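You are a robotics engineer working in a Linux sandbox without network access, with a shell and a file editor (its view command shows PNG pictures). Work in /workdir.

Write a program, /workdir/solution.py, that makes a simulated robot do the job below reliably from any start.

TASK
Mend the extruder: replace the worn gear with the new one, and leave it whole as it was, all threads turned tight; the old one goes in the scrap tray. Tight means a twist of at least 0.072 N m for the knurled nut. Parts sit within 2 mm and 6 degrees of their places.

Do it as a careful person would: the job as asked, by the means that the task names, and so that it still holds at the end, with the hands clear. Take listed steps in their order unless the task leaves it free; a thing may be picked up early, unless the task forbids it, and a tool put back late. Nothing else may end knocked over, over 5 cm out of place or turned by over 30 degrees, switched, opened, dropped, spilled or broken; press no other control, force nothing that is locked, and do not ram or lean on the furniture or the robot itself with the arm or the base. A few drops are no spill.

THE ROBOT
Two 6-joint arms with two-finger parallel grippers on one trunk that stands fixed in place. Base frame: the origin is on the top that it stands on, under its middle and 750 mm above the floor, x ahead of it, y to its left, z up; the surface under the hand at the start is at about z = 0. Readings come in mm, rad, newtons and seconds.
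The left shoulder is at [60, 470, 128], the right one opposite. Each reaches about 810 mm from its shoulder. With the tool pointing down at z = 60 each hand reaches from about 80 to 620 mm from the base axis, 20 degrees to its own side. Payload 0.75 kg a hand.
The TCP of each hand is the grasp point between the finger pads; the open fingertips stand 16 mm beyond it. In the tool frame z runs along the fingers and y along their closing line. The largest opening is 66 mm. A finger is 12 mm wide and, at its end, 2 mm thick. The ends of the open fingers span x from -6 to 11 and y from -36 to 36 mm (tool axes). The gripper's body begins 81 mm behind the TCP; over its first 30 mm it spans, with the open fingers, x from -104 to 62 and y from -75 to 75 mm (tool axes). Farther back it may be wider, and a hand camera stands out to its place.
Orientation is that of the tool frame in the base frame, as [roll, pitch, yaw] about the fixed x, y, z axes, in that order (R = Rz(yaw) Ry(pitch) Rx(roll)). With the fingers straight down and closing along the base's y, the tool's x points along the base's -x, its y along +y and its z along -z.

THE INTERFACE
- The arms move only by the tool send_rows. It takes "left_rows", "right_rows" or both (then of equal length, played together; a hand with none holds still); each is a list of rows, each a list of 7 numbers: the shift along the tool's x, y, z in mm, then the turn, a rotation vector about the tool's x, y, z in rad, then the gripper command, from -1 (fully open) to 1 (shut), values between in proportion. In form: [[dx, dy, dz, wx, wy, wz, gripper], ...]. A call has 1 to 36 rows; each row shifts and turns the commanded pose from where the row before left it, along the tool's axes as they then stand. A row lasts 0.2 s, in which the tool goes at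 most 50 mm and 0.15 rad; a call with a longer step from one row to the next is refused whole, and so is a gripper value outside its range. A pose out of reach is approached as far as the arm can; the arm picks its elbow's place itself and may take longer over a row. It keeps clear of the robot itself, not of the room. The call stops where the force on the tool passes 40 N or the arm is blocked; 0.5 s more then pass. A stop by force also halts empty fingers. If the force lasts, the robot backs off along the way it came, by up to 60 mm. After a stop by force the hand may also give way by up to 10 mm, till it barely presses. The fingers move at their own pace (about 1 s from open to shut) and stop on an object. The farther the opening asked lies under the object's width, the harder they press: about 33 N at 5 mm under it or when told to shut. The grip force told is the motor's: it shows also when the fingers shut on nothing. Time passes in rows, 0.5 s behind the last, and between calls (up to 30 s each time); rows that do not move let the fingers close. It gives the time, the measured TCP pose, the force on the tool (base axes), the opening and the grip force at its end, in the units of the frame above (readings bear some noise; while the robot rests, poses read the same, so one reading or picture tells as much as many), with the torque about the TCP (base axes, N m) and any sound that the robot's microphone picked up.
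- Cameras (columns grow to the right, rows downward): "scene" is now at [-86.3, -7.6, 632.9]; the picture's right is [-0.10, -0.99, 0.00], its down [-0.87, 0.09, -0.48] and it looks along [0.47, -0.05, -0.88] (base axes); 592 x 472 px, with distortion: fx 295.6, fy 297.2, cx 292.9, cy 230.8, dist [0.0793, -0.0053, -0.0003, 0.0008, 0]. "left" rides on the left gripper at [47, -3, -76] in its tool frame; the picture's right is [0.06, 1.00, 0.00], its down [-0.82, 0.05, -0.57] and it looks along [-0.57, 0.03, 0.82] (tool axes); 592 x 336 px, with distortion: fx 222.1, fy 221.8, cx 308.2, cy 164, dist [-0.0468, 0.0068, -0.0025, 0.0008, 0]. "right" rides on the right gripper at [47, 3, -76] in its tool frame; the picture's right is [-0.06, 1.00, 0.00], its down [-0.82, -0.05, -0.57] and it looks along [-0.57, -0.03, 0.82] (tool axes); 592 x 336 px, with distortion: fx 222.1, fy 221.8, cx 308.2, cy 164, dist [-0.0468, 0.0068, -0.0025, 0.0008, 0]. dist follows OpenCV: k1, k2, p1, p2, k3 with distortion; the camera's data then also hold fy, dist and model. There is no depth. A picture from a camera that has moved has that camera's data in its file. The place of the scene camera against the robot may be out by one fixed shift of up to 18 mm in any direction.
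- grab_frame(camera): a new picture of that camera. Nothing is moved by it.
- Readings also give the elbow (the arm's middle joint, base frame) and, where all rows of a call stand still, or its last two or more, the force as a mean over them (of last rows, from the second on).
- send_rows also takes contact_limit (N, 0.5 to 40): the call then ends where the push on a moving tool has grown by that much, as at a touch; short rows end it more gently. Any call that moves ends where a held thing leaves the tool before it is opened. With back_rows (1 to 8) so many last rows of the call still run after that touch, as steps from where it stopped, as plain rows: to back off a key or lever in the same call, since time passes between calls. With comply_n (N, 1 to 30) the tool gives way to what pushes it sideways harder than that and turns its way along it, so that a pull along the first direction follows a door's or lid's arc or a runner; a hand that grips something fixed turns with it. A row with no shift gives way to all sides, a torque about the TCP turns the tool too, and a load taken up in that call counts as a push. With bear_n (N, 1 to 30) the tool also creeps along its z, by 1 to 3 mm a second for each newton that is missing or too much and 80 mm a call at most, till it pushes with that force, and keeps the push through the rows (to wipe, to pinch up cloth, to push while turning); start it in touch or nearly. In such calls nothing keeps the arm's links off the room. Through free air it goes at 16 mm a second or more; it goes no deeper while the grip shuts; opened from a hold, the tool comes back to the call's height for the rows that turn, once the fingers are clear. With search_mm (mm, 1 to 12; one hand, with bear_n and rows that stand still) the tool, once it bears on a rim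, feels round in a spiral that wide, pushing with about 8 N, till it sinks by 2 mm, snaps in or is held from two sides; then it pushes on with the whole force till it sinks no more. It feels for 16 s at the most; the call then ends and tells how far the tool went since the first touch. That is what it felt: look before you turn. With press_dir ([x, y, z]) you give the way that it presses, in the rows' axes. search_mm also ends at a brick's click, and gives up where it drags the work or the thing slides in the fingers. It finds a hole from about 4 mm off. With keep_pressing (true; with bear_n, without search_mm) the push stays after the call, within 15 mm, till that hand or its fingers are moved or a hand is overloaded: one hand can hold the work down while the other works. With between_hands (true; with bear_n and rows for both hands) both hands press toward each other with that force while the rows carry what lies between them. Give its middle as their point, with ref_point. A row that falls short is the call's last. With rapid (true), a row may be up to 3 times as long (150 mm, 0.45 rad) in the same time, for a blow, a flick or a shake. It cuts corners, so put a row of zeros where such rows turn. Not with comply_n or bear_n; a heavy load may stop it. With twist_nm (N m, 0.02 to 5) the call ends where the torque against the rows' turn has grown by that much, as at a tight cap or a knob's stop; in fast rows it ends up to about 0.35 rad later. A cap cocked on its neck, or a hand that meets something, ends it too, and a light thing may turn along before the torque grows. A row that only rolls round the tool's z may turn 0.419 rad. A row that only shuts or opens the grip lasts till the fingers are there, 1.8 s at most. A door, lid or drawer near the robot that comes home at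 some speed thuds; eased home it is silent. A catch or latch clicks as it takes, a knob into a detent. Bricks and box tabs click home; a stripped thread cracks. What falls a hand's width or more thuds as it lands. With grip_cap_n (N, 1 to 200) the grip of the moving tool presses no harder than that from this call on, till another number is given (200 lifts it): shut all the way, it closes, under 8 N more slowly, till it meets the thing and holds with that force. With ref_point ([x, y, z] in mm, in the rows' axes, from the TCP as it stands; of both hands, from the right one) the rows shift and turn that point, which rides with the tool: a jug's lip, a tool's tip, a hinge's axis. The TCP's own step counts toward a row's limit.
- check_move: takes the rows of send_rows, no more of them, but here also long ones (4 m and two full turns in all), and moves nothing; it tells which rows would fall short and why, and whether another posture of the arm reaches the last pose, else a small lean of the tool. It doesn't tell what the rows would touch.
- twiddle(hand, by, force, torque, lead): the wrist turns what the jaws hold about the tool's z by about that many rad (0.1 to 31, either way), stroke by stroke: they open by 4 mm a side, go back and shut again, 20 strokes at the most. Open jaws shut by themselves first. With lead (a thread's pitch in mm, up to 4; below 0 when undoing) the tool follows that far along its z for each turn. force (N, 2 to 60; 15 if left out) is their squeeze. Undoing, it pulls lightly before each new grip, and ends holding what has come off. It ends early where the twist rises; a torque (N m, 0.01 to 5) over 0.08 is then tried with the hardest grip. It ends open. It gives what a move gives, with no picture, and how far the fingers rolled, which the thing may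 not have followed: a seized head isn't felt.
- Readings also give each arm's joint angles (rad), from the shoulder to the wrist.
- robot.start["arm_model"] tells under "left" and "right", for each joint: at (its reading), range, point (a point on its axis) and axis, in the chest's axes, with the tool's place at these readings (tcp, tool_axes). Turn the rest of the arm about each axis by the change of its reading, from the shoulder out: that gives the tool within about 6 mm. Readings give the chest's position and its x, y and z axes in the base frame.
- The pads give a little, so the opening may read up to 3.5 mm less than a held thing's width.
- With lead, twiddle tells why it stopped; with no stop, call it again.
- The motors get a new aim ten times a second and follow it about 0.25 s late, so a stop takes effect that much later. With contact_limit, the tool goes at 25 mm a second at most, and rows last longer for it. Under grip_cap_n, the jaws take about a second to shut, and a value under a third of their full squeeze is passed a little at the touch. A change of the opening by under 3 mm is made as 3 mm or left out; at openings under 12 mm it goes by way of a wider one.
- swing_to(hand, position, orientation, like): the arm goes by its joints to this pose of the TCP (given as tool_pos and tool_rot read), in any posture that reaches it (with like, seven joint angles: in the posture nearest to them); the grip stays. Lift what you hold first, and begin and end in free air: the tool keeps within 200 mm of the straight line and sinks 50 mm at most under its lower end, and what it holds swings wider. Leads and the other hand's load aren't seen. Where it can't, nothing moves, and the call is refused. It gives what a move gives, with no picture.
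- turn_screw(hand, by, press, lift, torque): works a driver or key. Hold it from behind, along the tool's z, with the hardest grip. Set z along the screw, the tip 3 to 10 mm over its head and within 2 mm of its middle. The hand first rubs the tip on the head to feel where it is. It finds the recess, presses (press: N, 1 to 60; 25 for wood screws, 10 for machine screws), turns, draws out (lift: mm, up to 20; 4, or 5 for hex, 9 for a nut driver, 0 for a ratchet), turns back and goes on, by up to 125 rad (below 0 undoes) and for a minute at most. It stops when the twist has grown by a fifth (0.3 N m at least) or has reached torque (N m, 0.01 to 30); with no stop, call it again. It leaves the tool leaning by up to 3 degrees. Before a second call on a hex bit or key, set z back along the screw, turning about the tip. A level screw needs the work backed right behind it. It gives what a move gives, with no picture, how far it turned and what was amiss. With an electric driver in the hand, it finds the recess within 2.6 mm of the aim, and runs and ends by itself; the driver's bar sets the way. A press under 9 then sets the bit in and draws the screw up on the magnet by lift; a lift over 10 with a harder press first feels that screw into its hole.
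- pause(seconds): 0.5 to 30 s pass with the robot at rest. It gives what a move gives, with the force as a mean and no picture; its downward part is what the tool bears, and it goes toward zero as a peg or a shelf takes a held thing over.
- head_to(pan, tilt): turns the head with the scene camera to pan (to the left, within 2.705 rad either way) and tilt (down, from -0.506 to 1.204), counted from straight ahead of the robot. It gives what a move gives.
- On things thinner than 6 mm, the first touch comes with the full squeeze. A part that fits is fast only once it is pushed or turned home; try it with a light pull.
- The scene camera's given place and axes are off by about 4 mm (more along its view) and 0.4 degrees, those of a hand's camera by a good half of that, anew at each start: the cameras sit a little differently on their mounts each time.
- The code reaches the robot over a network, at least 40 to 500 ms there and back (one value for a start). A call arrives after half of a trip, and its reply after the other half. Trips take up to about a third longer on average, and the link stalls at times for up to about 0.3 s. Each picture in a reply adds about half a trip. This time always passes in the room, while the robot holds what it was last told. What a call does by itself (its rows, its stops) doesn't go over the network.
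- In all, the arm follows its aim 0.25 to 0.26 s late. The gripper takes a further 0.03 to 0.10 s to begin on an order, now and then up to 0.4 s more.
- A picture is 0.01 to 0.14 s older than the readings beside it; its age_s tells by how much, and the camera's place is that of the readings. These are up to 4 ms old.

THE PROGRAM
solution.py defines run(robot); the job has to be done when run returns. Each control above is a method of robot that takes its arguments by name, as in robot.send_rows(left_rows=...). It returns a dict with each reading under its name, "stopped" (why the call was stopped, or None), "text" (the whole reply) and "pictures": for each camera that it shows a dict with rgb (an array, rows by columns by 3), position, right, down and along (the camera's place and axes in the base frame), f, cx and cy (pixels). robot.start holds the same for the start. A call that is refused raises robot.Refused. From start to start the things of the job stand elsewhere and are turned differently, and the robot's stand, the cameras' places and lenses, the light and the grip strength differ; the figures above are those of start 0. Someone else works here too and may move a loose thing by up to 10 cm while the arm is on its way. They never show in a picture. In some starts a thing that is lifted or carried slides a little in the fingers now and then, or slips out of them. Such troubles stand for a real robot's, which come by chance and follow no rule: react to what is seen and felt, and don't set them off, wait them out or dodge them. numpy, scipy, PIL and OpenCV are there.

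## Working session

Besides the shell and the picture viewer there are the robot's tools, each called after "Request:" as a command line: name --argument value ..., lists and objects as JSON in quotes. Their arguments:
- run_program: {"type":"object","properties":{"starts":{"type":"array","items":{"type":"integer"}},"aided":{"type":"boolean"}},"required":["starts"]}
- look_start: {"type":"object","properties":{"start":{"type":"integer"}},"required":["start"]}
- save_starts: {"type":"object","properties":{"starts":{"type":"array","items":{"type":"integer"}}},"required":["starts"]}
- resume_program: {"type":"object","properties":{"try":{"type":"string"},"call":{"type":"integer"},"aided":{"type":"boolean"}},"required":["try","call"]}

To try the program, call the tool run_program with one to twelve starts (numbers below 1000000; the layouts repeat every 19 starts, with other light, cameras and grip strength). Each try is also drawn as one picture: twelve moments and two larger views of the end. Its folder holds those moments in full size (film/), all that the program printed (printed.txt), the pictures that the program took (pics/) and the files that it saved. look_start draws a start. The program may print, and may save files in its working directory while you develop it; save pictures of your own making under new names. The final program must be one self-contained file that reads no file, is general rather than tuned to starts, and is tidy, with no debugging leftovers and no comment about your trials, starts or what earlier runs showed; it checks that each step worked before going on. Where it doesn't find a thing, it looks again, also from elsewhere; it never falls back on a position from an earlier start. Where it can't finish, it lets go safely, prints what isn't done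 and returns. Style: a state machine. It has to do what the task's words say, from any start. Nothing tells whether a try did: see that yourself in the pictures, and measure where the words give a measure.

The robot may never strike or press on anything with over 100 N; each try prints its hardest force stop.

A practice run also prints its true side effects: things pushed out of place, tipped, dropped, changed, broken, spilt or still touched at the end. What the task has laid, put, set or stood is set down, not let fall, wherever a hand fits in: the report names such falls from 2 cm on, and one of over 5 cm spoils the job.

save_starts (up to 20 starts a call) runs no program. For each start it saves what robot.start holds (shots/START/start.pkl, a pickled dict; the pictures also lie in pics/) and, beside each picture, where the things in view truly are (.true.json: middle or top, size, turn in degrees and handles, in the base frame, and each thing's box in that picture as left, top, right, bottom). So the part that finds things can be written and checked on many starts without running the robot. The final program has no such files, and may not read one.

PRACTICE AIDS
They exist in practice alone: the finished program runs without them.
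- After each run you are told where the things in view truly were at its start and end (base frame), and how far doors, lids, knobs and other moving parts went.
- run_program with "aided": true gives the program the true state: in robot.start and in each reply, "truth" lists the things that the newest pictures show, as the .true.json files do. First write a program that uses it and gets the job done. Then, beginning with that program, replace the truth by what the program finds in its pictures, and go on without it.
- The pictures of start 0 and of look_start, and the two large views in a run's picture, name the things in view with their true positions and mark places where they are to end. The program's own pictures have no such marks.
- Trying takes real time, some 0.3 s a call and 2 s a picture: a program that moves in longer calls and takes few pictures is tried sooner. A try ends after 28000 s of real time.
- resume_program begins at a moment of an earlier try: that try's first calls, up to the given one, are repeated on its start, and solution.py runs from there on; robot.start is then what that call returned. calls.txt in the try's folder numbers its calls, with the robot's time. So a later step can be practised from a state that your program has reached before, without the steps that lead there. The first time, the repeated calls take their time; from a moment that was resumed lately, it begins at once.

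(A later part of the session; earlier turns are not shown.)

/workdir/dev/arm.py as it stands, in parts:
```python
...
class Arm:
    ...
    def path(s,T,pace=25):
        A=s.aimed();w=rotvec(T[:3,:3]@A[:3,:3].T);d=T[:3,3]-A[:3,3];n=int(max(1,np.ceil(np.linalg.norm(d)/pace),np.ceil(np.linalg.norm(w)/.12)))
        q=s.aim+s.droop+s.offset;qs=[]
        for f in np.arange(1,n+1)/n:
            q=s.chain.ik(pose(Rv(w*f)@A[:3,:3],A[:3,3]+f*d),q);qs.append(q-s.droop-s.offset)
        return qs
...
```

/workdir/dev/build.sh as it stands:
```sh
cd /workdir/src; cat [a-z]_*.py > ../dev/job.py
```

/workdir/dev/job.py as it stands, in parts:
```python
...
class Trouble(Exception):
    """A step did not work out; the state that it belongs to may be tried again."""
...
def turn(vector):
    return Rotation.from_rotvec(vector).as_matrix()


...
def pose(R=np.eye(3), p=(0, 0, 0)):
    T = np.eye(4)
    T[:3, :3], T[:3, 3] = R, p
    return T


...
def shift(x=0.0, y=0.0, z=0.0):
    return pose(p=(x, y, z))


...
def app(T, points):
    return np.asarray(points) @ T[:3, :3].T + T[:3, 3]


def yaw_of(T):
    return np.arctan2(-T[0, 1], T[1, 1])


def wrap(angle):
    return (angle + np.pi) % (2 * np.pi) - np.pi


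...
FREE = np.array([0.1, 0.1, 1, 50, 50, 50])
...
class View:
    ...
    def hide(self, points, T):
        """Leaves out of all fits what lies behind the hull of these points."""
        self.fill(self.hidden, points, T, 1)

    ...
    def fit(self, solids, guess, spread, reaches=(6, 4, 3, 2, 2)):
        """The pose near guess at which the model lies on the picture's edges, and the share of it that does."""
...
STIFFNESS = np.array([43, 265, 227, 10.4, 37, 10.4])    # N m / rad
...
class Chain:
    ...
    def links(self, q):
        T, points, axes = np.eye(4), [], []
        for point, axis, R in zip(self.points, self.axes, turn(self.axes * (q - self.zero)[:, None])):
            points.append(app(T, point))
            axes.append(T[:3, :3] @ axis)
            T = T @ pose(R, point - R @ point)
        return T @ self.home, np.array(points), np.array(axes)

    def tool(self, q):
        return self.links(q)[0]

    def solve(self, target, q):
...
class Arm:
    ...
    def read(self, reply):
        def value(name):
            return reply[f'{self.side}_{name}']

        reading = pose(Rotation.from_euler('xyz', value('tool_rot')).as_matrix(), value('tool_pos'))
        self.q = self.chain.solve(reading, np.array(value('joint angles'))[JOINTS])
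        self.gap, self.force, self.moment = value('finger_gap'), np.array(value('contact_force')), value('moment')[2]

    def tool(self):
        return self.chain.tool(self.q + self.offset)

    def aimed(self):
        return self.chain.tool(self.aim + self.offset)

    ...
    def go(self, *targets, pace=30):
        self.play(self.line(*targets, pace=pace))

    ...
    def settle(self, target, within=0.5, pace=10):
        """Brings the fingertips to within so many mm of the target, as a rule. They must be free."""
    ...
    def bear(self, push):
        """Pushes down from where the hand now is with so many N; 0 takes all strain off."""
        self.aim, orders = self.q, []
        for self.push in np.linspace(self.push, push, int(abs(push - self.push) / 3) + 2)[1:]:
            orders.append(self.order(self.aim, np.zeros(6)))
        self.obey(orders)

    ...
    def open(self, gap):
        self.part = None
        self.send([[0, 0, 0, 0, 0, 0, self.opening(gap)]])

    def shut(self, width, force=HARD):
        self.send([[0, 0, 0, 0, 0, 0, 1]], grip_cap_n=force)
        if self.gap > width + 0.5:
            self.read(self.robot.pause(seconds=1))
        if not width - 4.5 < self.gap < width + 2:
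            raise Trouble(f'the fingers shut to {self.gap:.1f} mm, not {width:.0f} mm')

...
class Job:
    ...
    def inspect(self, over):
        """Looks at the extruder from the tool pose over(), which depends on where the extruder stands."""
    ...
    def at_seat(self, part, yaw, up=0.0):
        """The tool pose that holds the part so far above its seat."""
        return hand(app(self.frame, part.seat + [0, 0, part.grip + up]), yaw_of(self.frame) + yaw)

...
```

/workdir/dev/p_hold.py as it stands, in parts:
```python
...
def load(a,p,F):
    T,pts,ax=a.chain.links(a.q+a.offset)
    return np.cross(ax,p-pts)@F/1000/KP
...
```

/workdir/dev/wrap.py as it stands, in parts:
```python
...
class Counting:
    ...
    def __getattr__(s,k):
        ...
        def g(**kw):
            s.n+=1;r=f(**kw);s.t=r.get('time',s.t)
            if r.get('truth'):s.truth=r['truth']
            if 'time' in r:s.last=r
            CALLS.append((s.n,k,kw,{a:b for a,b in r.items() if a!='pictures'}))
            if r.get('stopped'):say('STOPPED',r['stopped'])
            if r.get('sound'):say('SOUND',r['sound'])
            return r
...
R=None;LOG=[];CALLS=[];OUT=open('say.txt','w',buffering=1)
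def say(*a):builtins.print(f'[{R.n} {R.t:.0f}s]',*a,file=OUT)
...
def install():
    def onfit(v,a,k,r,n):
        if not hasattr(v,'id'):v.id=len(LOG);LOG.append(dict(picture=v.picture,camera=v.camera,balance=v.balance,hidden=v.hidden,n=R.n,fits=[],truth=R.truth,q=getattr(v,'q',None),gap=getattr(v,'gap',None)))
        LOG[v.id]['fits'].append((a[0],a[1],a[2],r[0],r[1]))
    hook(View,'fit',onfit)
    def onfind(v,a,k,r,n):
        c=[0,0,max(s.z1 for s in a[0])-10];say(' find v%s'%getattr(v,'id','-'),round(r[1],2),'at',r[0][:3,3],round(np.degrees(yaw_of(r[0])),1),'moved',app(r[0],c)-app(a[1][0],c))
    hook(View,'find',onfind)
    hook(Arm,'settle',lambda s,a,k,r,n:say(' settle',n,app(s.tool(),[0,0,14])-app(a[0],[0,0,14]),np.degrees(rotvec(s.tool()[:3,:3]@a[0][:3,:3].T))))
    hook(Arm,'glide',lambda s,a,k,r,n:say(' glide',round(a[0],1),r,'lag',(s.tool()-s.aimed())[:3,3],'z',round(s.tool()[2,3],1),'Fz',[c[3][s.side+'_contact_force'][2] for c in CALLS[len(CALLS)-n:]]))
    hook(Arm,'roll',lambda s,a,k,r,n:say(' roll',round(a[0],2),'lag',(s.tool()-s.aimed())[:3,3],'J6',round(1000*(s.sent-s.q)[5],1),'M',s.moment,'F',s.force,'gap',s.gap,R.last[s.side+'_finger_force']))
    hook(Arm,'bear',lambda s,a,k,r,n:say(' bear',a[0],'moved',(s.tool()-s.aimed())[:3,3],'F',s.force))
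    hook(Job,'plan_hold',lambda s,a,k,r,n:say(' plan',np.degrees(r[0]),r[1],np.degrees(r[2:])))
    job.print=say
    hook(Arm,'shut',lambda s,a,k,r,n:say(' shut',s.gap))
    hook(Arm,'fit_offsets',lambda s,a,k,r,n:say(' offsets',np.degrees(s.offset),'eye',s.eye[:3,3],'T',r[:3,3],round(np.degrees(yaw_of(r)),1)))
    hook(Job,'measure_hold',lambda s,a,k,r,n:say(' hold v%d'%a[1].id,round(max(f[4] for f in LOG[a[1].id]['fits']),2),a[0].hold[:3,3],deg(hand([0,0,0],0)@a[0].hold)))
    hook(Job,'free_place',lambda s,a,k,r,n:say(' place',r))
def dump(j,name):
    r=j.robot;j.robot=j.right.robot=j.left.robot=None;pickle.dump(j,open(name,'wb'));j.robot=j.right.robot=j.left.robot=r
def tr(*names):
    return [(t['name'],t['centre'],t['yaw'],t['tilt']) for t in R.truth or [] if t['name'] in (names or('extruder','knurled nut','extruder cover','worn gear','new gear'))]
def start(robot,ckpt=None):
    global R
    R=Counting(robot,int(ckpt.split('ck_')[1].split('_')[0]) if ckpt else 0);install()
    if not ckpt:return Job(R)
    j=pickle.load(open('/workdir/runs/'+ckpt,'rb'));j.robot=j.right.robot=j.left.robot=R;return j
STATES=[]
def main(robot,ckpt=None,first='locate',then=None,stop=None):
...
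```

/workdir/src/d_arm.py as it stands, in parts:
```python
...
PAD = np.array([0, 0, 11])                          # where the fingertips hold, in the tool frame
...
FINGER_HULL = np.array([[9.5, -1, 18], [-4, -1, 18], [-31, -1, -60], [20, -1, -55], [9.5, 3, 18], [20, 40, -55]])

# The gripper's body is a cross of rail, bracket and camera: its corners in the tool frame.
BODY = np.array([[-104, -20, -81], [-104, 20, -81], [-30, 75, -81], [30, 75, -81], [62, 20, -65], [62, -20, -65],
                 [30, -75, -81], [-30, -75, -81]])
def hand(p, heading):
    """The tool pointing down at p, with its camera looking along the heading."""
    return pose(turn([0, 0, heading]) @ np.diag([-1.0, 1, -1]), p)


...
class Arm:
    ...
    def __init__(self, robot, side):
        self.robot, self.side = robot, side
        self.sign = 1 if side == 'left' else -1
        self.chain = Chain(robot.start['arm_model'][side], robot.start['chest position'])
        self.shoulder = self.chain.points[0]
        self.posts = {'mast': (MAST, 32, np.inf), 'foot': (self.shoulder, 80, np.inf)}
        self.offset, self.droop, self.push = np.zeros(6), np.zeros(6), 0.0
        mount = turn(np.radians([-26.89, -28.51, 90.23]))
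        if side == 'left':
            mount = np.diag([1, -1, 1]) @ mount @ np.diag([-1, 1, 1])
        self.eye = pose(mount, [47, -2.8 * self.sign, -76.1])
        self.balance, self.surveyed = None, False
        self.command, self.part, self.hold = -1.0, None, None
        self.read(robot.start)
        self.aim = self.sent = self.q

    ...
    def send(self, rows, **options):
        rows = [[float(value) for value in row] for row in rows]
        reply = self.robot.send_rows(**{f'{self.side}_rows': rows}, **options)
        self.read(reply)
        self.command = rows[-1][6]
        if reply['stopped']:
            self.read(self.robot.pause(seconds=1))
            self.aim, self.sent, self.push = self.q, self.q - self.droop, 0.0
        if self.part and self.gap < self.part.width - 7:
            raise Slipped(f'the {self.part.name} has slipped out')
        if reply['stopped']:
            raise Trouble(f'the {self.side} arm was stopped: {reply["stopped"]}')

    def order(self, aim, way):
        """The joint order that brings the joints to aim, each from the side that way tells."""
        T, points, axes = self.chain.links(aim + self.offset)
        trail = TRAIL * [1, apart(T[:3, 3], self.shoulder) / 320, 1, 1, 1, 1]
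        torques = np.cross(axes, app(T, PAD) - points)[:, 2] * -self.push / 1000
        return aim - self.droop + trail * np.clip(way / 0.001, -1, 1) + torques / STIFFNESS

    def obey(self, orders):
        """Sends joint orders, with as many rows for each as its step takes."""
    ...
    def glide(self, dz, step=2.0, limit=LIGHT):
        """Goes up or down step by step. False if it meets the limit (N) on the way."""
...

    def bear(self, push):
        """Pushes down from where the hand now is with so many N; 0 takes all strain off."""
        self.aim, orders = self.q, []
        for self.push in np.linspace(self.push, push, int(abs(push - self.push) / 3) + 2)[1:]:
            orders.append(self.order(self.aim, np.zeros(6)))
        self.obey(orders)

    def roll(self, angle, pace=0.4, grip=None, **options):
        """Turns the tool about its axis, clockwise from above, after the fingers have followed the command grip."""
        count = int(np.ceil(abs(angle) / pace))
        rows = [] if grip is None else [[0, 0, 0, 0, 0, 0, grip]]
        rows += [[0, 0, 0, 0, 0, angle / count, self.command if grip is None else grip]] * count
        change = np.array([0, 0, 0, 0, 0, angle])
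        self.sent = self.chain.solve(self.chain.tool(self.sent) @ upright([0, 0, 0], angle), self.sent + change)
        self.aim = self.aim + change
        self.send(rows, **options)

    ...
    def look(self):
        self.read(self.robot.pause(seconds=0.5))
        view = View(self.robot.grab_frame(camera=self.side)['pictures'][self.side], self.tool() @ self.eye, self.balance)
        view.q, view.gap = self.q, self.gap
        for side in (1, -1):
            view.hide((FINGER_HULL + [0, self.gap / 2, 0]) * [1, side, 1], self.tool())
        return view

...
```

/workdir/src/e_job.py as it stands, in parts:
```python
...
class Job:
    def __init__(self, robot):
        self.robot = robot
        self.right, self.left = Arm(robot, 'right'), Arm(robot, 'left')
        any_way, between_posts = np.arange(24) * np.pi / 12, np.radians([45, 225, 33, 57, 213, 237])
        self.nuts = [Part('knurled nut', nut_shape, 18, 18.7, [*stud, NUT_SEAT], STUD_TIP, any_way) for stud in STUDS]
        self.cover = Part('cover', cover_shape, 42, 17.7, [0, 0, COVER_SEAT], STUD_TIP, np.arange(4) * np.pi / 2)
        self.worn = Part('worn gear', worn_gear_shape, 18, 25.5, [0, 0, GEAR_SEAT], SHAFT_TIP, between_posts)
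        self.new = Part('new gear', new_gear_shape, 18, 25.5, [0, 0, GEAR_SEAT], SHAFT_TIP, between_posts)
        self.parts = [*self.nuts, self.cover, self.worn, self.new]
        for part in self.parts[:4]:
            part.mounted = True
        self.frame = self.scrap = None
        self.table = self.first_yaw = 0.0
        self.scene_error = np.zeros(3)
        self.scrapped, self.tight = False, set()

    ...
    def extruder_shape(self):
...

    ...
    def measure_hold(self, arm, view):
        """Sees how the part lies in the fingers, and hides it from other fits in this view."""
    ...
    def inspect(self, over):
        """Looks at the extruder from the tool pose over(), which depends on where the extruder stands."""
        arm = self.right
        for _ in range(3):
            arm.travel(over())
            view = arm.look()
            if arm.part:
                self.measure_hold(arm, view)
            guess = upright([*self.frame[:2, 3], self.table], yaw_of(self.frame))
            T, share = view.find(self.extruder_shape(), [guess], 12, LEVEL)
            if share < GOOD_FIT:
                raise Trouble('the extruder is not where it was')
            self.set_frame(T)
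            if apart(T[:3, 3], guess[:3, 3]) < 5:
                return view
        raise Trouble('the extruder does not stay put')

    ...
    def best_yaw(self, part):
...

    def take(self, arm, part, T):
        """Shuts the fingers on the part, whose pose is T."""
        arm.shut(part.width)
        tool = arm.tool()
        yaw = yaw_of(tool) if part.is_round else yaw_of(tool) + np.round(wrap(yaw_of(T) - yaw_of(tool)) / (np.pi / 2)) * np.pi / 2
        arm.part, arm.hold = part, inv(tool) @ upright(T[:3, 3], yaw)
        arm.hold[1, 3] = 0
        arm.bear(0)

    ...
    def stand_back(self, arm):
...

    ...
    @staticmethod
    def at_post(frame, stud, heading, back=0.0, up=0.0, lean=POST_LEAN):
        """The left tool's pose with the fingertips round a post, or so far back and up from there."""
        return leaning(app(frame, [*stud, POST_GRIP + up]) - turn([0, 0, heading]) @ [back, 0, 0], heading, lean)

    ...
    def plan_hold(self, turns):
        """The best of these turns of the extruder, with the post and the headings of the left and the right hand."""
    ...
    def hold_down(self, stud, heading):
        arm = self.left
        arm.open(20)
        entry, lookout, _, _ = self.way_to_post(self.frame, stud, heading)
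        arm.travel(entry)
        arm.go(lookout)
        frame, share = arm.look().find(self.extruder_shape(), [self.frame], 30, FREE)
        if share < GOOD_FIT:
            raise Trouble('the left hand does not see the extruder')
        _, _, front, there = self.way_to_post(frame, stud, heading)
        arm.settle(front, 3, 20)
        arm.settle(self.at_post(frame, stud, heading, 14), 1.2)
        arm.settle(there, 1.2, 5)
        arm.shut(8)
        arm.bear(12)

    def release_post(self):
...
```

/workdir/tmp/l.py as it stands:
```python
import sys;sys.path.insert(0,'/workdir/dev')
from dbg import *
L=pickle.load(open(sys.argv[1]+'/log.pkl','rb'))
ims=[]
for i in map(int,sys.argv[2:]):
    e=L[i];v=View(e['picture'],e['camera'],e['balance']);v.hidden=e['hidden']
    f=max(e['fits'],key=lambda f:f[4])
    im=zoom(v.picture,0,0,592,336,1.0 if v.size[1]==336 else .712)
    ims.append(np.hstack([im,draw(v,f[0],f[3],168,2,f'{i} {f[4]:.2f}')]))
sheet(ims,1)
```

View /workdir/runs/024_start26/film.png

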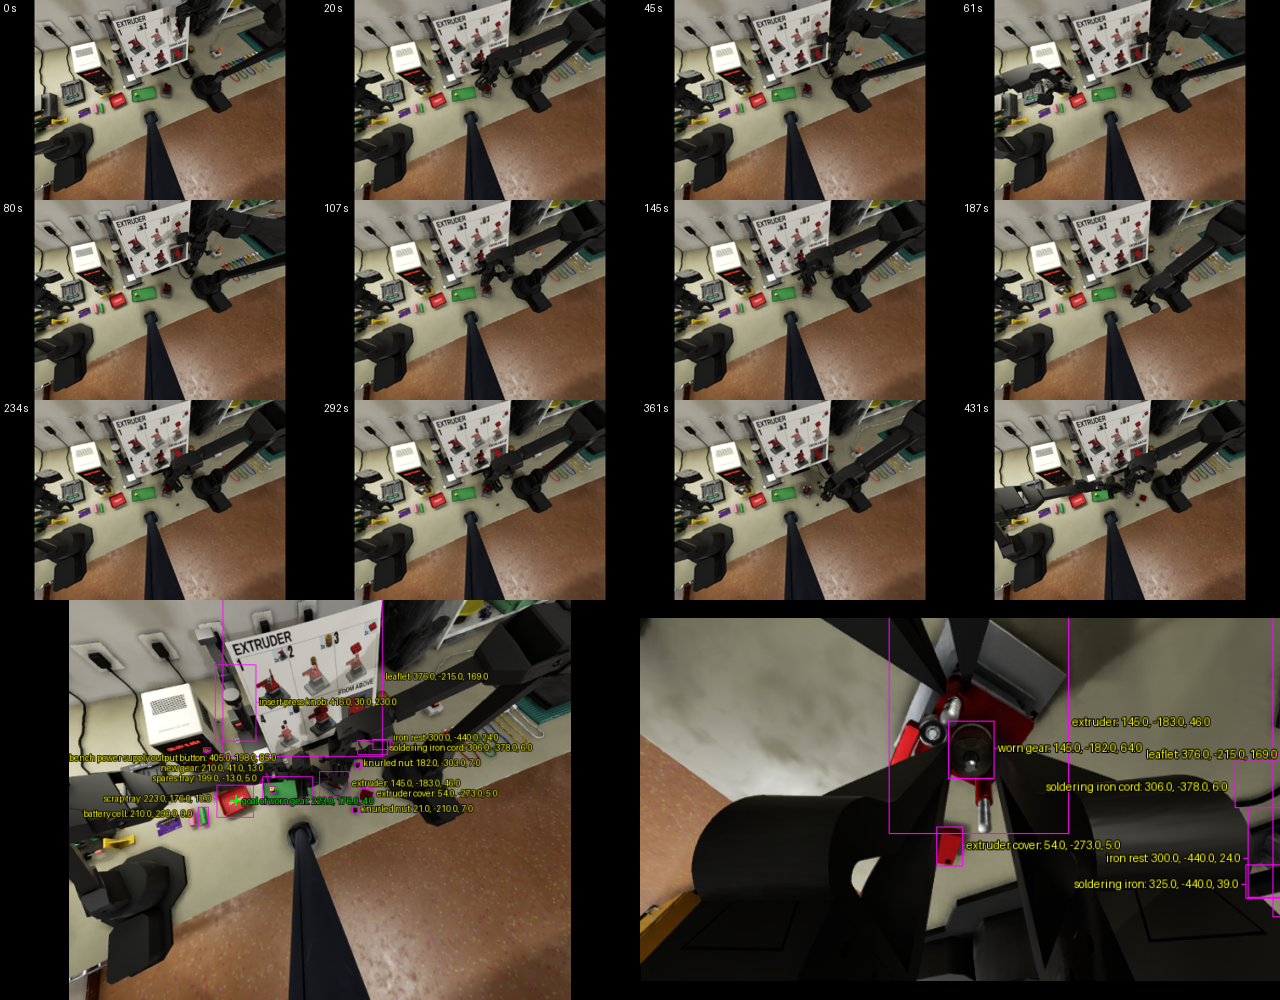

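```bash
cd /workdir; cat > tmp/k.py <<'E'
import sys;sys.path.insert(0,'/workdir/dev')
from dbg import *
run=sys.argv[1];C=pickle.load(open(f'/workdir/runs/{run}/calls.pkl','rb'))
ck=sorted(glob.glob(f'/workdir/runs/{run}/ck_*.pkl'),key=lambda f:int(f.split('ck_')[1].split('_')[0]))
lo,hi=int(sys.argv[2]),int(sys.argv[3])
f=[c for c in ck if int(c.split('ck_')[1].split('_')[0])<=lo][-1];n0=int(f.split('ck_')[1].split('_')[0])
a=pickle.load(open(f,'rb')).right;T=a.chain.tool(a.sent)
for n,k,kw,r in C:
    if n<=n0 or n>hi or 'time' not in r:continue
    for row in kw.get('right_rows',[]):T=T@pose(turn(row[3:6]),row[:3])
    a.read(r)
    if n>=lo:
        s=a.chain.solve(T,a.q);P,pts,ax=a.chain.links(a.q)
        J=np.c_[np.cross(ax,P[:3,3]-pts)/1000,ax]
        tau=-J@np.r_[r['right_contact_force'],r['right_moment']]
        print(n,'lag',1000*(s-a.q),'tau/K',1000*tau/STIFFNESS,'F',a.force,'z',P[2,3].round(1),r.get('heard',''))
print([(n,r['heard']) for n,k,kw,r in C if 'heard' in r], [(n,r['text'].split('heard')[1]) for n,k,kw,r in C if 'heard' in r.get('text','')])
E
python tmp/k.py 024_start26 262 278; python tmp/k.py 024_start21 277 289; python tmp/k.py 024_start19 272 276
```

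```text
262 lag [  2.39 -22.51  10.32   7.51   1.5   11.42] tau/K [ 0.53  0.85  3.87  0.89 11.12 -1.  ] F [0.7 2.1 0.5] z 79.1 
263 lag [  1.71 -22.06  10.18  10.81   0.65   7.13] tau/K [ -9.83  -0.06   4.41 -19.6   17.03   5.78] F [-0.2  3.5 -0.5] z 79.2 
264 lag [  3.93 -14.22   3.88  10.28  -0.31   5.3 ] tau/K [-0.42 -0.74  1.49 -2.62  8.66 -0.96] F [ 0.4  1.6 -0.9] z 79.2 
265 lag [  2.93 -24.45  -6.39  11.42   5.59   5.76] tau/K [ 1.12 -5.35 -1.81  4.36 15.87  4.87] F [ 1.1  2.4 -5.4] z 79.2 
266 lag [  2.93 -26.23  -8.2   11.42   9.18   5.77] tau/K [-3.43 -9.44 -4.9  -8.88 19.56 -1.02] F [ 0.5  3.4 -9.1] z 79.2 
267 lag [  2.92 -27.81  -9.84  11.42  12.4    5.78] tau/K [  0.17 -14.18 -10.72   0.19  18.6   -3.02] F [  0.7   2.5 -13.6] z 79.3 
268 lag [  2.92 -29.38 -11.49  11.42  15.62   5.78] tau/K [ -0.32 -14.2   -5.53   5.22  38.9    3.71] F [  2.    6.1 -14.2] z 79.4 
269 lag [  2.85 -31.53 -11.35  10.98  15.67   5.94] tau/K [  1.22 -15.12  -6.65   6.94  39.16   1.78] F [  2.1   5.9 -15.1] z 79.8 
270 lag [  1.64 -32.84 -12.92  13.19  18.17   3.67] tau/K [ -1.12 -14.7   -5.48   4.22  42.77   3.63] F [  2.    6.5 -14.9] z 80.0 
271 lag [  2.21 -35.09 -12.68  12.56  17.24   4.57] tau/K [ -2.06 -14.13  -3.87  -1.21  46.2    0.75] F [  2.    7.3 -14.4] z 80.4 
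272 lag [  1.98 -35.88 -14.45  12.55  19.79   4.37] tau/K [ -2.04 -15.29  -5.05  -2.52  46.81   0.79] F [  2.    7.3 -15.5] z 80.7 
273 lag [  2.01 -36.74 -13.88  11.9   17.14   4.75] tau/K [ -7.76 -20.56 -11.28 -11.38  44.59   3.58] F [  1.1   6.9 -20.2] z 81.6 
274 lag [  2.01 -38.07 -15.41  11.9   19.99   4.75] tau/K [ -3.09 -19.84 -11.3   -1.17  40.35   3.65] F [  1.6   6.2 -19.3] z 81.8 
275 lag [  2.39 -40.63 -14.46  11.06  17.68   5.56] tau/K [-10.6  -20.25 -10.95 -19.45  44.85   6.62] F [  0.8   7.  -19.9] z 82.3 
276 lag [  4.28 -13.66   4.01  10.42  -0.99   9.57] tau/K [-2.9  -1.72 -0.23 -6.08  3.81  1.97] F [ 0.   1.2 -1.4] z 82.5 
277 lag [  5.22 -24.35  -7.59   8.31   7.27  13.52] tau/K [ -2.18 -10.24  -6.97  -1.25  15.49  -4.21] F [ 0.3  2.5 -9.7] z 82.5 
278 lag [  4.22 -14.31   3.98  10.35  -0.32   7.56] tau/K [ 0.68 -2.64  0.27  4.1  12.72  1.89] F [ 0.8  2.  -2.8] z 82.5 
[] []
277 lag [-3.08 -8.37 -2.7  12.51 -0.89  2.93] tau/K [-4.73  0.69  3.32 -8.3   9.65  3.97] F [0.3 2.  0.4] z 79.5 
278 lag [-2.48 -6.99 -3.55 16.57  0.02 -5.34] tau/K [-1.8   1.2   4.84 -4.57 13.87  4.17] F [1.  2.5 0.7] z 79.7 
279 lag [-0.64 -6.74 -8.54 15.18 -0.06 -4.16] tau/K [-1.1   0.29  1.85 -3.2   5.24  2.15] F [0.4 1.1 0.2] z 79.7 
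280 lag [ -0.94 -17.01 -18.97  15.19   5.99  -4.53] tau/K [  0.8  -14.91 -13.18  -2.19  11.62  -1.18] F [  0.5   0.9 -13.8] z 79.7 
281 lag [ -1.24 -18.45 -20.72  15.18   9.18  -4.83] tau/K [ -6.01 -15.56 -11.37 -10.41  21.79   0.41] F [  0.4   2.9 -14.7] z 79.8 
282 lag [ -0.52 -20.08 -21.87  12.92  11.16  -3.06] tau/K [ -9.03 -16.68 -11.36 -13.22  26.3    2.25] F [  0.4   3.8 -15.8] z 80.0 
283 lag [ -2.16 -22.78 -21.81  13.65  11.92  -5.04] tau/K [-10.03 -18.29 -13.02 -19.1   27.06   1.32] F [  0.2   3.8 -17.3] z 80.2 
284 lag [ -2.26 -24.23 -22.82  11.96  12.72  -4.36] tau/K [ -9.65 -19.58 -13.27 -15.65  33.25   3.13] F [  0.6   4.4 -18.8] z 80.5 
285 lag [ -2.98 -26.31 -23.51  12.85  13.64  -3.5 ] tau/K [ -8.82 -19.06 -12.97 -16.61  30.78  -1.74] F [  0.5   4.3 -18.1] z 80.7 
286 lag [ -2.4  -28.19 -24.42  11.5   13.82  -4.31] tau/K [-12.89 -20.49 -12.4  -27.16  40.55   0.26] F [  0.6   5.8 -19.8] z 80.9 
287 lag [ -3.12 -30.08 -24.95  12.4   14.39  -3.44] tau/K [-10.45 -21.06 -16.94 -15.6   23.11   1.98] F [ -0.2   3.  -19.6] z 81.2 
288 lag [ -2.99 -19.31 -15.71  11.27  -3.77  -4.45] tau/K [ -9.3   -4.47  -6.89 -25.67  -9.71   2.15] F [-1.9 -1.1 -3.6] z 87.9 pop
289 lag [-1.42 -5.62 -8.7  17.19 -0.3  -5.78] tau/K [-2.14 -0.87 -1.88 -5.73 -3.64  3.05] F [-0.5 -0.6 -0.7] z 88.2 
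[(288, 'pop')] [(288, ': pop')]
272 lag [-7.13 -0.06  4.39 11.99  2.94 -9.73] tau/K [ 0.58  0.32  2.12 -2.43  7.04 -2.93] F [0.5 1.2 0.1] z 83.0 
273 lag [-5.39 -0.61  4.78 10.15  0.15 -5.18] tau/K [ 6.32  2.06  4.79 14.86  8.41  0.64] F [1.7 1.1 2. ] z 83.0 
274 lag [-6.44 -4.43 -1.72 10.91  0.33 -5.59] tau/K [-0.33 -1.31 -0.58 -2.27  3.34 -1.14] F [ 0.2  0.7 -1.4] z 83.0 
275 lag [ -5.73 -11.72  -6.84   9.5   -1.79  -4.72] tau/K [ 1.42 -2.14 -4.15 11.29 -4.26 -0.55] F [-0.3 -1.2 -2.3] z 84.9 pop
276 lag [ -5.75 -14.24  -4.45   9.33  -4.45  -5.13] tau/K [-1.04 -2.49 -4.74 -3.43 -8.18 -3.18] F [-0.8 -1.1 -2.2] z 85.9 
[(275, 'pop')] [(275, ': pop')]
```

```bash
cd /workdir
sed -i "s/if r.get('sound'):say('SOUND',r\['sound'\])/if r.get('heard'):say('HEARD',r['heard'])/" dev/wrap.py
cat > solution.py <<'E'
import sys;sys.path.insert(0,'/workdir/dev')
import wrap as W
from wrap import *
def probe(j):
    a=j.right;g=j.worn;yaw=np.radians(-147)
    def pull(tag,step):
        z0=a.tool()[2,3];out=[]
        for k in range(40):
            a.go(shift(z=step)@a.aimed(),pace=3);out.append((round(a.tool()[2,3]-z0,1),a.force[2]))
            if W.R.last.get('heard') or a.tool()[2,3]>z0+6 or a.force[2]<-33:break
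        j.robot.grab_frame(camera='right');say('RES',tag,np.array(out).T,tr('extruder','worn gear'),a.gap)
        h=W.CALLS[-2][3].get('heard');a.bear(0);return h
    for dz,dx,step in ((-2.5,-2,1),(0,-5,1),(0,2,1),(-2.5,-3.5,4)):
        a.open(28);j.inspect(lambda:j.at_seat(g,yaw,4));a.settle(j.at_seat(g,yaw,dz)@shift(x=dx),.6,3);a.shut(18);a.bear(0)
        if pull((dz,dx,step),step):break
def run(robot): W.main(robot,ckpt='024_start26/ck_278_crash.pkl',first=None,then=probe)
E
```

```text
(no output)
```

Request:
resume_program --try "024_start26" --call 278 --aided true

```text
start 26: the program ran to its end; ended at 462 s after 34 calls; force stops 0; side effects: none; picture: runs/025_start26/film.png
truly, at the start (base frame, mm): extruder middle [146.0, -182.0, 46.0], turned -36.0 degrees; extruder cover middle [146.0, -182.0, 77.0], turned -36.0 degrees; new gear middle [210.0, 41.0, 13.0], turned -102.0 degrees; knurled nut middle [124.0, -185.0, 89.0], turned -36.0 degrees; knurled nut middle [168.0, -178.0, 89.0], turned -36.0 degrees; scrap top [223.0, 176.0, 4.0], turned -85.0 degrees; leaflet middle [376.0, -215.0, 169.0], turned -90.0 degrees; cell charger test button middle [330.0, 440.0, 25.0], slid to -0.0 (shut 0.0, open 3.0); soldering iron middle [325.0, -440.0, 39.0], turned -90.0 degrees; cell charger middle [400.0, 440.0, 17.0], turned -90.0 degrees; soldering iron cord middle [306.0, -378.0, 6.0]; bench power supply volts dial middle [399.0, 272.0, 75.0], turned to 0.0 degrees (shut 0.0, open 180.0); iron rest middle [300.0, -440.0, 24.0], turned -90.0 degrees; bench power supply power switch middle [403.0, 290.0, 28.0], turned to -7.0 degrees (shut -7.0, open 7.0); reflow hot plate start button middle [252.0, 575.0, 28.0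], slid to -0.0 (shut 0.0, open 3.0); rough bracket middle [220.0, 520.0, 21.0], turned -90.0 degrees
truly, at the end (base frame, mm): extruder middle [145.0, -185.0, 46.0], turned 32.0 degrees; extruder cover middle [54.0, -273.0, 5.0], turned 45.0 degrees; new gear middle [210.0, 41.0, 13.0], turned -102.0 degrees; knurled nut middle [182.0, -303.0, 7.0], turned 67.0 degrees; knurled nut middle [21.0, -210.0, 7.0], turned -18.0 degrees; worn gear middle [145.0, -185.0, 63.0], turned 29.0 degrees; scrap top [223.0, 176.0, 4.0], turned -85.0 degrees; spares tray middle [199.0, -13.0, 5.0], turned -102.0 degrees; leaflet middle [376.0, -215.0, 169.0], turned -90.0 degrees; soldering iron cord middle [306.0, -378.0, 6.0]; soldering iron middle [325.0, -440.0, 39.0], turned -90.0 degrees; iron rest middle [300.0, -440.0, 24.0], turned -90.0 degrees; scrap tray middle [223.0, 176.0, 10.0], turned -85.0 degrees; insert press knob middle [416.0, 30.0, 230.0], slid to -0.0 (shut 0.0, open 75.0); heat insert press power switch middle [540.0, -10.0, 81.0], turned to -7.0 degrees (shut -7.0, open 7.0); bench power supply output button middle [405.0, 198.0, 85.0], slid to -0.0 (shut 0.0, open 3.0)
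truly, parts that move: cell charger test button slides from 0 (shut) to 3 (open) mm: -0 at the start, -0 to -0 on the way, -0 at the end; bench power supply volts dial turns from 0 (shut) to 180 (open) degrees: 0 at the start, 0 to 0 on the way, 0 at the end; bench power supply power switch turns from -7 (shut) to 7 (open) degrees: -7 at the start, -7 to -7 on the way, -7 at the end; reflow hot plate start button slides from 0 (shut) to 3 (open) mm: -0 at the start, -0 to -0 on the way, -0 at the end; test fan turns from 0 (shut) to 360 (open) degrees: 0 at the start, 0 to 0 on the way, 0 at the end; bench power supply output button slides from 0 (shut) to 3 (open) mm: -0 at the start, -0 to -0 on the way, -0 at the end; insert press knob slides from 0 (shut) to 75 (open) mm: -0 at the start, -0 to -0 on the way, -0 at the end; heat insert press power switch turns from -7 (shut) to 7 (open) degrees: -7 at the start, -7 to -7 on the way, -7 at the end
```

```bash
cd /workdir; cut -c1-260 runs/025_start26/say.txt
```

```text
[282 434s]  find v0 0.82 at [ 152.08 -184.28    0.85] 29.8 moved [ 0.4  -0.57  1.05]
[286 438s]  settle 4 [-0.16  0.7   0.46] [ 0.21  0.03 -0.05]
[287 439s]  shut 16.7
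[288 440s]  bear 0 moved [-0.  0. -0.] F [-0.2  0.1 -0.5]
[305 454s] RES (-2.5, -2, 1) [[  0.    0.   -0.    0.1   0.4   0.8   1.5   1.7   2.3   2.5   3.    3.8   4.4   5.2   5.6   6.6]
 [ -6.3  -9.5 -12.6 -14.4 -14.1 -14.4 -14.1 -14.6 -18.4 -19.3 -20.3 -19.6 -19.6 -19.9 -19.1 -19.6]] [('extruder', [145.0, -183.0, 46.0], 31.0, 1), ('worn gear', [145.0, -182.0, 64.0], 28.0, 1)] 16.7
[306 455s]  bear 0 moved [-0.01 -0.1   0.29] F [ 0.9  1.1 -7.1]
[310 459s]  find v1 0.89 at [ 152.26 -185.78    0.38] 31.2 moved [ 0.71 -2.17  0.59]
[311 460s] STOPPED stopped in row 1 (left hand): the held thing left the tool; the commanded pose is now the measured one
[312 462s] Traceback (most recent call last):
  File "/workdir/dev/wrap.py", line 64, in main
    if then:then(j)
            ~~~~^^^
  File "solution.py", line 14, in probe
    a.open(28);j.inspect(lambda:j.at_seat(g,yaw,4));a.settle(j.at_seat(g,yaw,dz)@shift(x=dx),.6,3);a.shut(18);a.bear(0)
                                                    ~~~~~~~~^^^^^^^^^^^^^^^^^^^^^^^^^^^^^^^^^^^^^^
  File "/workdir/dev/wrap.py", line 24, in g
    n=R.n;r=f(s,*a,**k);after(s,a,k,r,R.n-n);return r
            ~^^^^^^^^^^
  File "/workdir/dev/job.py", line 646, in settle
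    self.go(target, pace=pace)
    ~~~~~~~^^^^^^^^^^^^^^^^^^^
  File "/workdir/dev/job.py", line 635, in go
    self.play(self.line(*targets, pace=pace))
    ~~~~~~~~~^^^^^^^^^^^^^^^^^^^^^^^^^^^^^^^^
  File "/workdir/dev/job.py", line 598, in play
    self.obey(orders)
    ~~~~~~~~~^^^^^^^^
  File "/workdir/dev/job.py", line 593, in obey
    self.send([[*D[:3, 3], *rotvec(D[:3, :3]), self.command] for D in (inv(a) @ b for a, b in zip(poses, poses[1:]))])
    ~~~~~~~~~^^^^^^^^^^^^^^^^^^^^^^^^^^^^^^^^^^^^^^^^^^^^^^^^^^^^^^^^^^^^^^^^^^^^^^^^^^^^^^^^^^^^^^^^^^^^^^^^^^^^^^^^^
  File "/workdir/dev/job.py", line 572, in send
    raise Trouble(f'the {self.side} arm was stopped: {reply["stopped"]}')
job.Trouble: the right arm was stopped: stopped in row 1 (left hand): the held thing left the tool; the commanded pose is now the measured one
```

```bash
cd /workdir; python - <<'E'
s=open('src/d_arm.py').read()
s=s.replace("self.offset, self.droop, self.push = np.zeros(6), np.zeros(6), 0.0","self.offset, self.droop, self.push = np.zeros(6), np.zeros(6), np.zeros(3)")
s=s.replace("self.aim, self.sent, self.push = self.q, self.q - self.droop, 0.0","self.aim, self.sent, self.push = self.q, self.q, np.zeros(3)")
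s=s.replace("torques = np.cross(axes, app(T, PAD) - points)[:, 2] * -self.push / 1000","torques = np.cross(axes, app(T, PAD) - points) @ self.push / 1000")
a=s.index("    def bear(self");b=s.index("    def roll(")
s=s[:a]+'''    def bear(self, force):
        """Makes the fingertips press with this force from where they are."""
        push, self.aim = np.array(force, float), self.q
        for _ in range(5):
            orders = []
            for self.push in np.linspace(self.push, push, int(np.linalg.norm(push - self.push) / 4) + 2)[1:]:
                orders.append(self.order(self.aim, np.zeros(6)))
            self.obey(orders)
            missing = force + self.force
            if np.linalg.norm(missing) < 2.5:
                return
            push = push + 0.6 * missing

    def relax(self):
        """Takes all strain off the hand."""
        self.bear(np.zeros(3))
        self.droop, self.push = self.aim - self.sent, np.zeros(3)

'''+s[b:]
open('src/d_arm.py','w').write(s)
s=open('src/e_job.py').read()
s=s.replace("arm.bear(0)","arm.relax()")
s=s.replace('''        arm.settle(there, 1.2, 5)
        arm.shut(8)
        arm.bear(12)
''','''        arm.settle(there, 1, 5)
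        if arm.glide(-16, 2, 5):
            raise Trouble('the left hand finds no hold')
        arm.shut(8)
        arm.bear(turn([0, 0, heading]) @ [2, 0, -22])
''')
s=s.replace("def at_post(frame, stud, heading, back=0.0,","def at_post(frame, stud, heading, back=-1.5,")
open('src/e_job.py','w').write(s)
s=open('dev/wrap.py').read()
s=s.replace("say(' bear',a[0],'moved'","say(' bear',a[0],n,'moved'")
s=s.replace("j.robot=j.right.robot=j.left.robot=R;return j","j.robot=j.right.robot=j.left.robot=R;j.right.push=j.right.push+np.zeros(3);j.left.push=j.left.push+np.zeros(3);return j")
open('dev/wrap.py','w').write(s)
E
sh dev/build.sh
cat > solution.py <<'E'
import sys;sys.path.insert(0,'/workdir/dev')
import wrap as W
from wrap import *
def probe(j):
    a=j.right;g=j.worn
    j.inspect(lambda: j.at_seat(g, j.best_yaw(g), 55));j.stand_back(a)
    _, stud, heading, yaw = j.plan_hold([0.0]);j.hold_down(stud, heading)
    yaw=np.radians(-122)
    a.open(25);j.inspect(lambda:j.at_seat(g,yaw,45));a.settle(j.at_seat(g,yaw,27),1.2);a.settle(j.at_seat(g,yaw,4),1,5)
    dump(j,f'ck_{W.R.n}_held.pkl')
    def pull(tag,step):
        z0=a.tool()[2,3];out=[]
        for k in range(40):
            a.go(shift(z=step)@a.aimed(),pace=3);out.append((round(a.tool()[2,3]-z0,1),a.force[2]))
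            if W.R.last.get('heard') or a.tool()[2,3]>z0+4 or a.force[2]<-33:break
        j.robot.grab_frame(camera='right');say('RES',tag,z0-j.frame[2,3],np.array(out).T,tr('extruder','worn gear'),a.gap,W.R.last['left_contact_force'],W.R.last['left_tool_pos'])
        h=W.CALLS[-2][3].get('heard');a.relax();return h
    for dz,dx,step in ((0,-3,1.5),(-9,-2,1.5),(-9,1,1.5),(-9,-4,4)):
        a.open(24);j.inspect(lambda:j.at_seat(g,yaw,4));a.settle(j.at_seat(g,yaw,0)@shift(x=dx),.6,3)
        if dz:a.glide(dz,1.5)
        a.shut(18);a.relax()
        if pull((dz,dx,step),step):break
def run(robot): W.main(robot,ckpt='024_start26/ck_236_take_off_gear.pkl',first=None,then=probe)
E
```

```text
(no output)
```

Request:
resume_program --try "024_start26" --call 236 --aided true

```text
start 26: the program ran to its end; ended at 426 s after 37 calls; force stops 0; side effects: ex motor is still touched; picture: runs/026_start26/film.png
truly, at the start (base frame, mm): extruder middle [146.0, -182.0, 46.0], turned -36.0 degrees; extruder cover middle [146.0, -182.0, 77.0], turned -36.0 degrees; new gear middle [210.0, 41.0, 13.0], turned -102.0 degrees; knurled nut middle [124.0, -185.0, 89.0], turned -36.0 degrees; knurled nut middle [168.0, -178.0, 89.0], turned -36.0 degrees; scrap top [223.0, 176.0, 4.0], turned -85.0 degrees; leaflet middle [376.0, -215.0, 169.0], turned -90.0 degrees; cell charger test button middle [330.0, 440.0, 25.0], slid to -0.0 (shut 0.0, open 3.0); soldering iron middle [325.0, -440.0, 39.0], turned -90.0 degrees; cell charger middle [400.0, 440.0, 17.0], turned -90.0 degrees; soldering iron cord middle [306.0, -378.0, 6.0]; bench power supply volts dial middle [399.0, 272.0, 75.0], turned to 0.0 degrees (shut 0.0, open 180.0); iron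 rest middle [300.0, -440.0, 24.0], turned -90.0 degrees; bench power supply power switch middle [403.0, 290.0, 28.0], turned to -7.0 degrees (shut -7.0, open 7.0); reflow hot plate start button middle [252.0, 575.0, 28.0], slid to -0.0 (shut 0.0, open 3.0); rough bracket middle [220.0, 520.0, 21.0], turned -90.0 degrees
truly, at the end (base frame, mm): extruder middle [146.0, -178.0, 46.0], turned 27.0 degrees; extruder cover middle [54.0, -273.0, 5.0], turned 45.0 degrees; new gear middle [210.0, 41.0, 13.0], turned -102.0 degrees; knurled nut middle [182.0, -303.0, 7.0], turned 67.0 degrees; knurled nut middle [21.0, -210.0, 7.0], turned -18.0 degrees; worn gear middle [146.0, -177.0, 64.0], turned 27.0 degrees; scrap top [223.0, 176.0, 4.0], turned -85.0 degrees; spares tray middle [199.0, -13.0, 5.0], turned -102.0 degrees; leaflet middle [376.0, -215.0, 169.0], turned -90.0 degrees; soldering iron cord middle [306.0, -378.0, 6.0]; soldering iron middle [325.0, -440.0, 39.0], turned -90.0 degrees; iron rest middle [300.0, -440.0, 24.0], turned -90.0 degrees; scrap tray middle [223.0, 176.0, 10.0], turned -85.0 degrees; insert press knob middle [416.0, 30.0, 230.0], slid to -0.0 (shut 0.0, open 75.0); bench power supply output button middle [405.0, 198.0, 85.0], slid to -0.0 (shut 0.0, open 3.0); battery cell middle [210.0, 290.0, 9.0], turned 0.0 degrees
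truly, parts that move: cell charger test button slides from 0 (shut) to 3 (open) mm: -0 at the start, -0 to -0 on the way, -0 at the end; bench power supply volts dial turns from 0 (shut) to 180 (open) degrees: 0 at the start, 0 to 0 on the way, 0 at the end; bench power supply power switch turns from -7 (shut) to 7 (open) degrees: -7 at the start, -7 to -7 on the way, -7 at the end; reflow hot plate start button slides from 0 (shut) to 3 (open) mm: -0 at the start, -0 to -0 on the way, -0 at the end; test fan turns from 0 (shut) to 360 (open) degrees: 0 at the start, 0 to 0 on the way, 0 at the end; bench power supply output button slides from 0 (shut) to 3 (open) mm: -0 at the start, -0 to -0 on the way, -0 at the end; insert press knob slides from 0 (shut) to 75 (open) mm: -0 at the start, -0 to -0 on the way, -0 at the end
```

```bash
cd /workdir; grep -v "settle\|STATE" runs/026_start26/say.txt | cut -c1-300
```

```text
[239 380s]  find v0 0.91 at [ 152.42 -179.09    0.4 ] 26.8 moved [0.46 3.72 0.61]
[240 383s]  plan 0.0 [15.5 15.5] [-105.02 -147.  ]
[245 391s]  find v1 0.84 at [ 150.7  -181.47    0.97] 27.4 moved [-2.35 -1.45  0.55]
[257 405s]  glide -16 False lag [ 0.49 -1.16  1.91] z 70.3 Fz [3.6, 5.1]
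[258 406s]  shut 7.6
[261 410s]  bear [ -0.52  -1.93 -22.  ] 3 moved [-1.56  1.09  1.01] F [ 0.   0.6 21.7]
[265 418s]  find v2 0.74 at [ 152.36 -178.28    0.8 ] 26.2 moved [-0.47  1.22  1.  ]
[273 425s]  find v3 0.59 at [ 152.57 -179.67    0.2 ] 26.1 moved [ 0.36 -1.41  0.4 ]
[273 425s] Traceback (most recent call last):
  File "/workdir/dev/wrap.py", line 64, in main
    if then:then(j)
            ~~~~^^^
  File "solution.py", line 19, in probe
               ~~~~~~~~~^^^^^^^^^^^^^^^^^^^^^^^^^^^
  File "/workdir/dev/job.py", line 886, in inspect
    raise Trouble('the extruder is not where it was')
job.Trouble: the extruder is not where it was
```

```bash
cd /workdir; python tmp/l.py runs/026_start26 2 3
```

```text
(no output)
```

View /workdir/tmp/a.png

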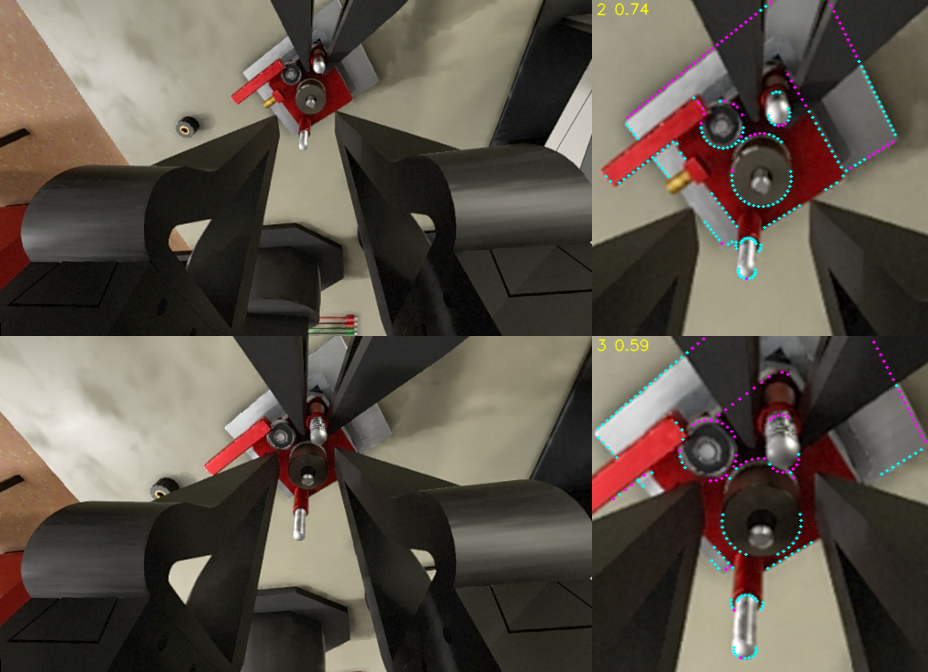

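```bash
cd /workdir; python - <<'E'
s=open('src/e_job.py').read()
s=s.replace('''                self.measure_hold(arm, view)
            guess''','''                self.measure_hold(arm, view)
            if self.holding:
                view.hide(BOTH_FINGERS, self.at_post(self.frame, *self.holding))
            guess''')
s=s.replace("self.frame = self.scrap = None","self.frame = self.scrap = self.holding = None")
s=s.replace('''        if arm.glide(-16, 2, 5):
            raise Trouble('the left hand finds no hold')
        arm.shut(8)
''','''        if arm.glide(-20, 2):
            raise Trouble('the left hand finds no hold')
        arm.shut(8)
        self.holding = stud, heading
''')
s=s.replace('''        arm.open(20)
        heading = yaw_of(arm.aimed())''','''        arm.open(20)
        self.holding = None
        heading = yaw_of(arm.aimed())''')
open('src/e_job.py','w').write(s)
s=open('src/d_arm.py').read()
s=s.replace('''
# The gripper's body is''','''BOTH_FINGERS = np.vstack([(FINGER_HULL + [0, 8, 0]) * [1, side, 1] for side in (1, -1)])

# The gripper's body is''')
open('src/d_arm.py','w').write(s)
s=open('solution.py').read()
s=s.replace("    yaw=np.radians(-122)\n","    yaw=np.radians(-122);j.left.look().fit(j.extruder_shape(),j.frame,FREE)\n").replace("    a=j.right;g=j.worn\n","    a=j.right;g=j.worn;j.holding=None\n")
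s=s.replace("j.inspect(lambda:j.at_seat(g,yaw,4));","j.inspect(lambda:j.at_seat(g,yaw,12));")
open('solution.py','w').write(s)
E
sh dev/build.sh
```

```text
(no output)
```

Request:
resume_program --try "024_start26" --call 236 --aided true

```text
start 26: the program ran to its end; ended at 509 s after 130 calls; force stops 0; side effects: ex motor is still touched; ex gear worn is still touched; picture: runs/027_start26/film.png
truly, at the start (base frame, mm): extruder middle [146.0, -182.0, 46.0], turned -36.0 degrees; extruder cover middle [146.0, -182.0, 77.0], turned -36.0 degrees; new gear middle [210.0, 41.0, 13.0], turned -102.0 degrees; knurled nut middle [124.0, -185.0, 89.0], turned -36.0 degrees; knurled nut middle [168.0, -178.0, 89.0], turned -36.0 degrees; scrap top [223.0, 176.0, 4.0], turned -85.0 degrees; leaflet middle [376.0, -215.0, 169.0], turned -90.0 degrees; cell charger test button middle [330.0, 440.0, 25.0], slid to -0.0 (shut 0.0, open 3.0); soldering iron middle [325.0, -440.0, 39.0], turned -90.0 degrees; cell charger middle [400.0, 440.0, 17.0], turned -90.0 degrees; soldering iron cord middle [306.0, -378.0, 6.0]; bench power supply volts dial middle [399.0, 272.0, 75.0], turned to 0.0 degrees (shut 0.0, open 180.0); iron rest middle [300.0, -440.0, 24.0], turned -90.0 degrees; bench power supply power switch middle [403.0, 290.0, 28.0], turned to -7.0 degrees (shut -7.0, open 7.0); reflow hot plate start button middle [252.0, 575.0, 28.0], slid to -0.0 (shut 0.0, open 3.0); rough bracket middle [220.0, 520.0, 21.0], turned -90.0 degrees
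truly, at the end (base frame, mm): extruder middle [146.0, -178.0, 46.0], turned 27.0 degrees; extruder cover middle [54.0, -273.0, 5.0], turned 45.0 degrees; new gear middle [210.0, 41.0, 13.0], turned -102.0 degrees; knurled nut middle [182.0, -303.0, 7.0], turned 67.0 degrees; knurled nut middle [21.0, -210.0, 7.0], turned -18.0 degrees; worn gear middle [146.0, -178.0, 70.0], turned 26.0 degrees; scrap top [223.0, 176.0, 4.0], turned -85.0 degrees; spares tray middle [199.0, -13.0, 5.0], turned -102.0 degrees; leaflet middle [376.0, -215.0, 169.0], turned -90.0 degrees; soldering iron cord middle [306.0, -378.0, 6.0]; soldering iron middle [325.0, -440.0, 39.0], turned -90.0 degrees; iron rest middle [300.0, -440.0, 24.0], turned -90.0 degrees; scrap tray middle [223.0, 176.0, 10.0], turned -85.0 degrees; insert press knob middle [416.0, 30.0, 230.0], slid to -0.0 (shut 0.0, open 75.0); bench power supply output button middle [405.0, 198.0, 85.0], slid to -0.0 (shut 0.0, open 3.0)
truly, parts that move: cell charger test button slides from 0 (shut) to 3 (open) mm: -0 at the start, -0 to -0 on the way, -0 at the end; bench power supply volts dial turns from 0 (shut) to 180 (open) degrees: 0 at the start, 0 to 0 on the way, 0 at the end; bench power supply power switch turns from -7 (shut) to 7 (open) degrees: -7 at the start, -7 to -7 on the way, -7 at the end; reflow hot plate start button slides from 0 (shut) to 3 (open) mm: -0 at the start, -0 to -0 on the way, -0 at the end; test fan turns from 0 (shut) to 360 (open) degrees: 0 at the start, 0 to 0 on the way, 0 at the end; insert press knob slides from 0 (shut) to 75 (open) mm: -0 at the start, -0 to -0 on the way, -0 at the end; bench power supply output button slides from 0 (shut) to 3 (open) mm: -0 at the start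, -0 to -0 on the way, -0 at the end
```

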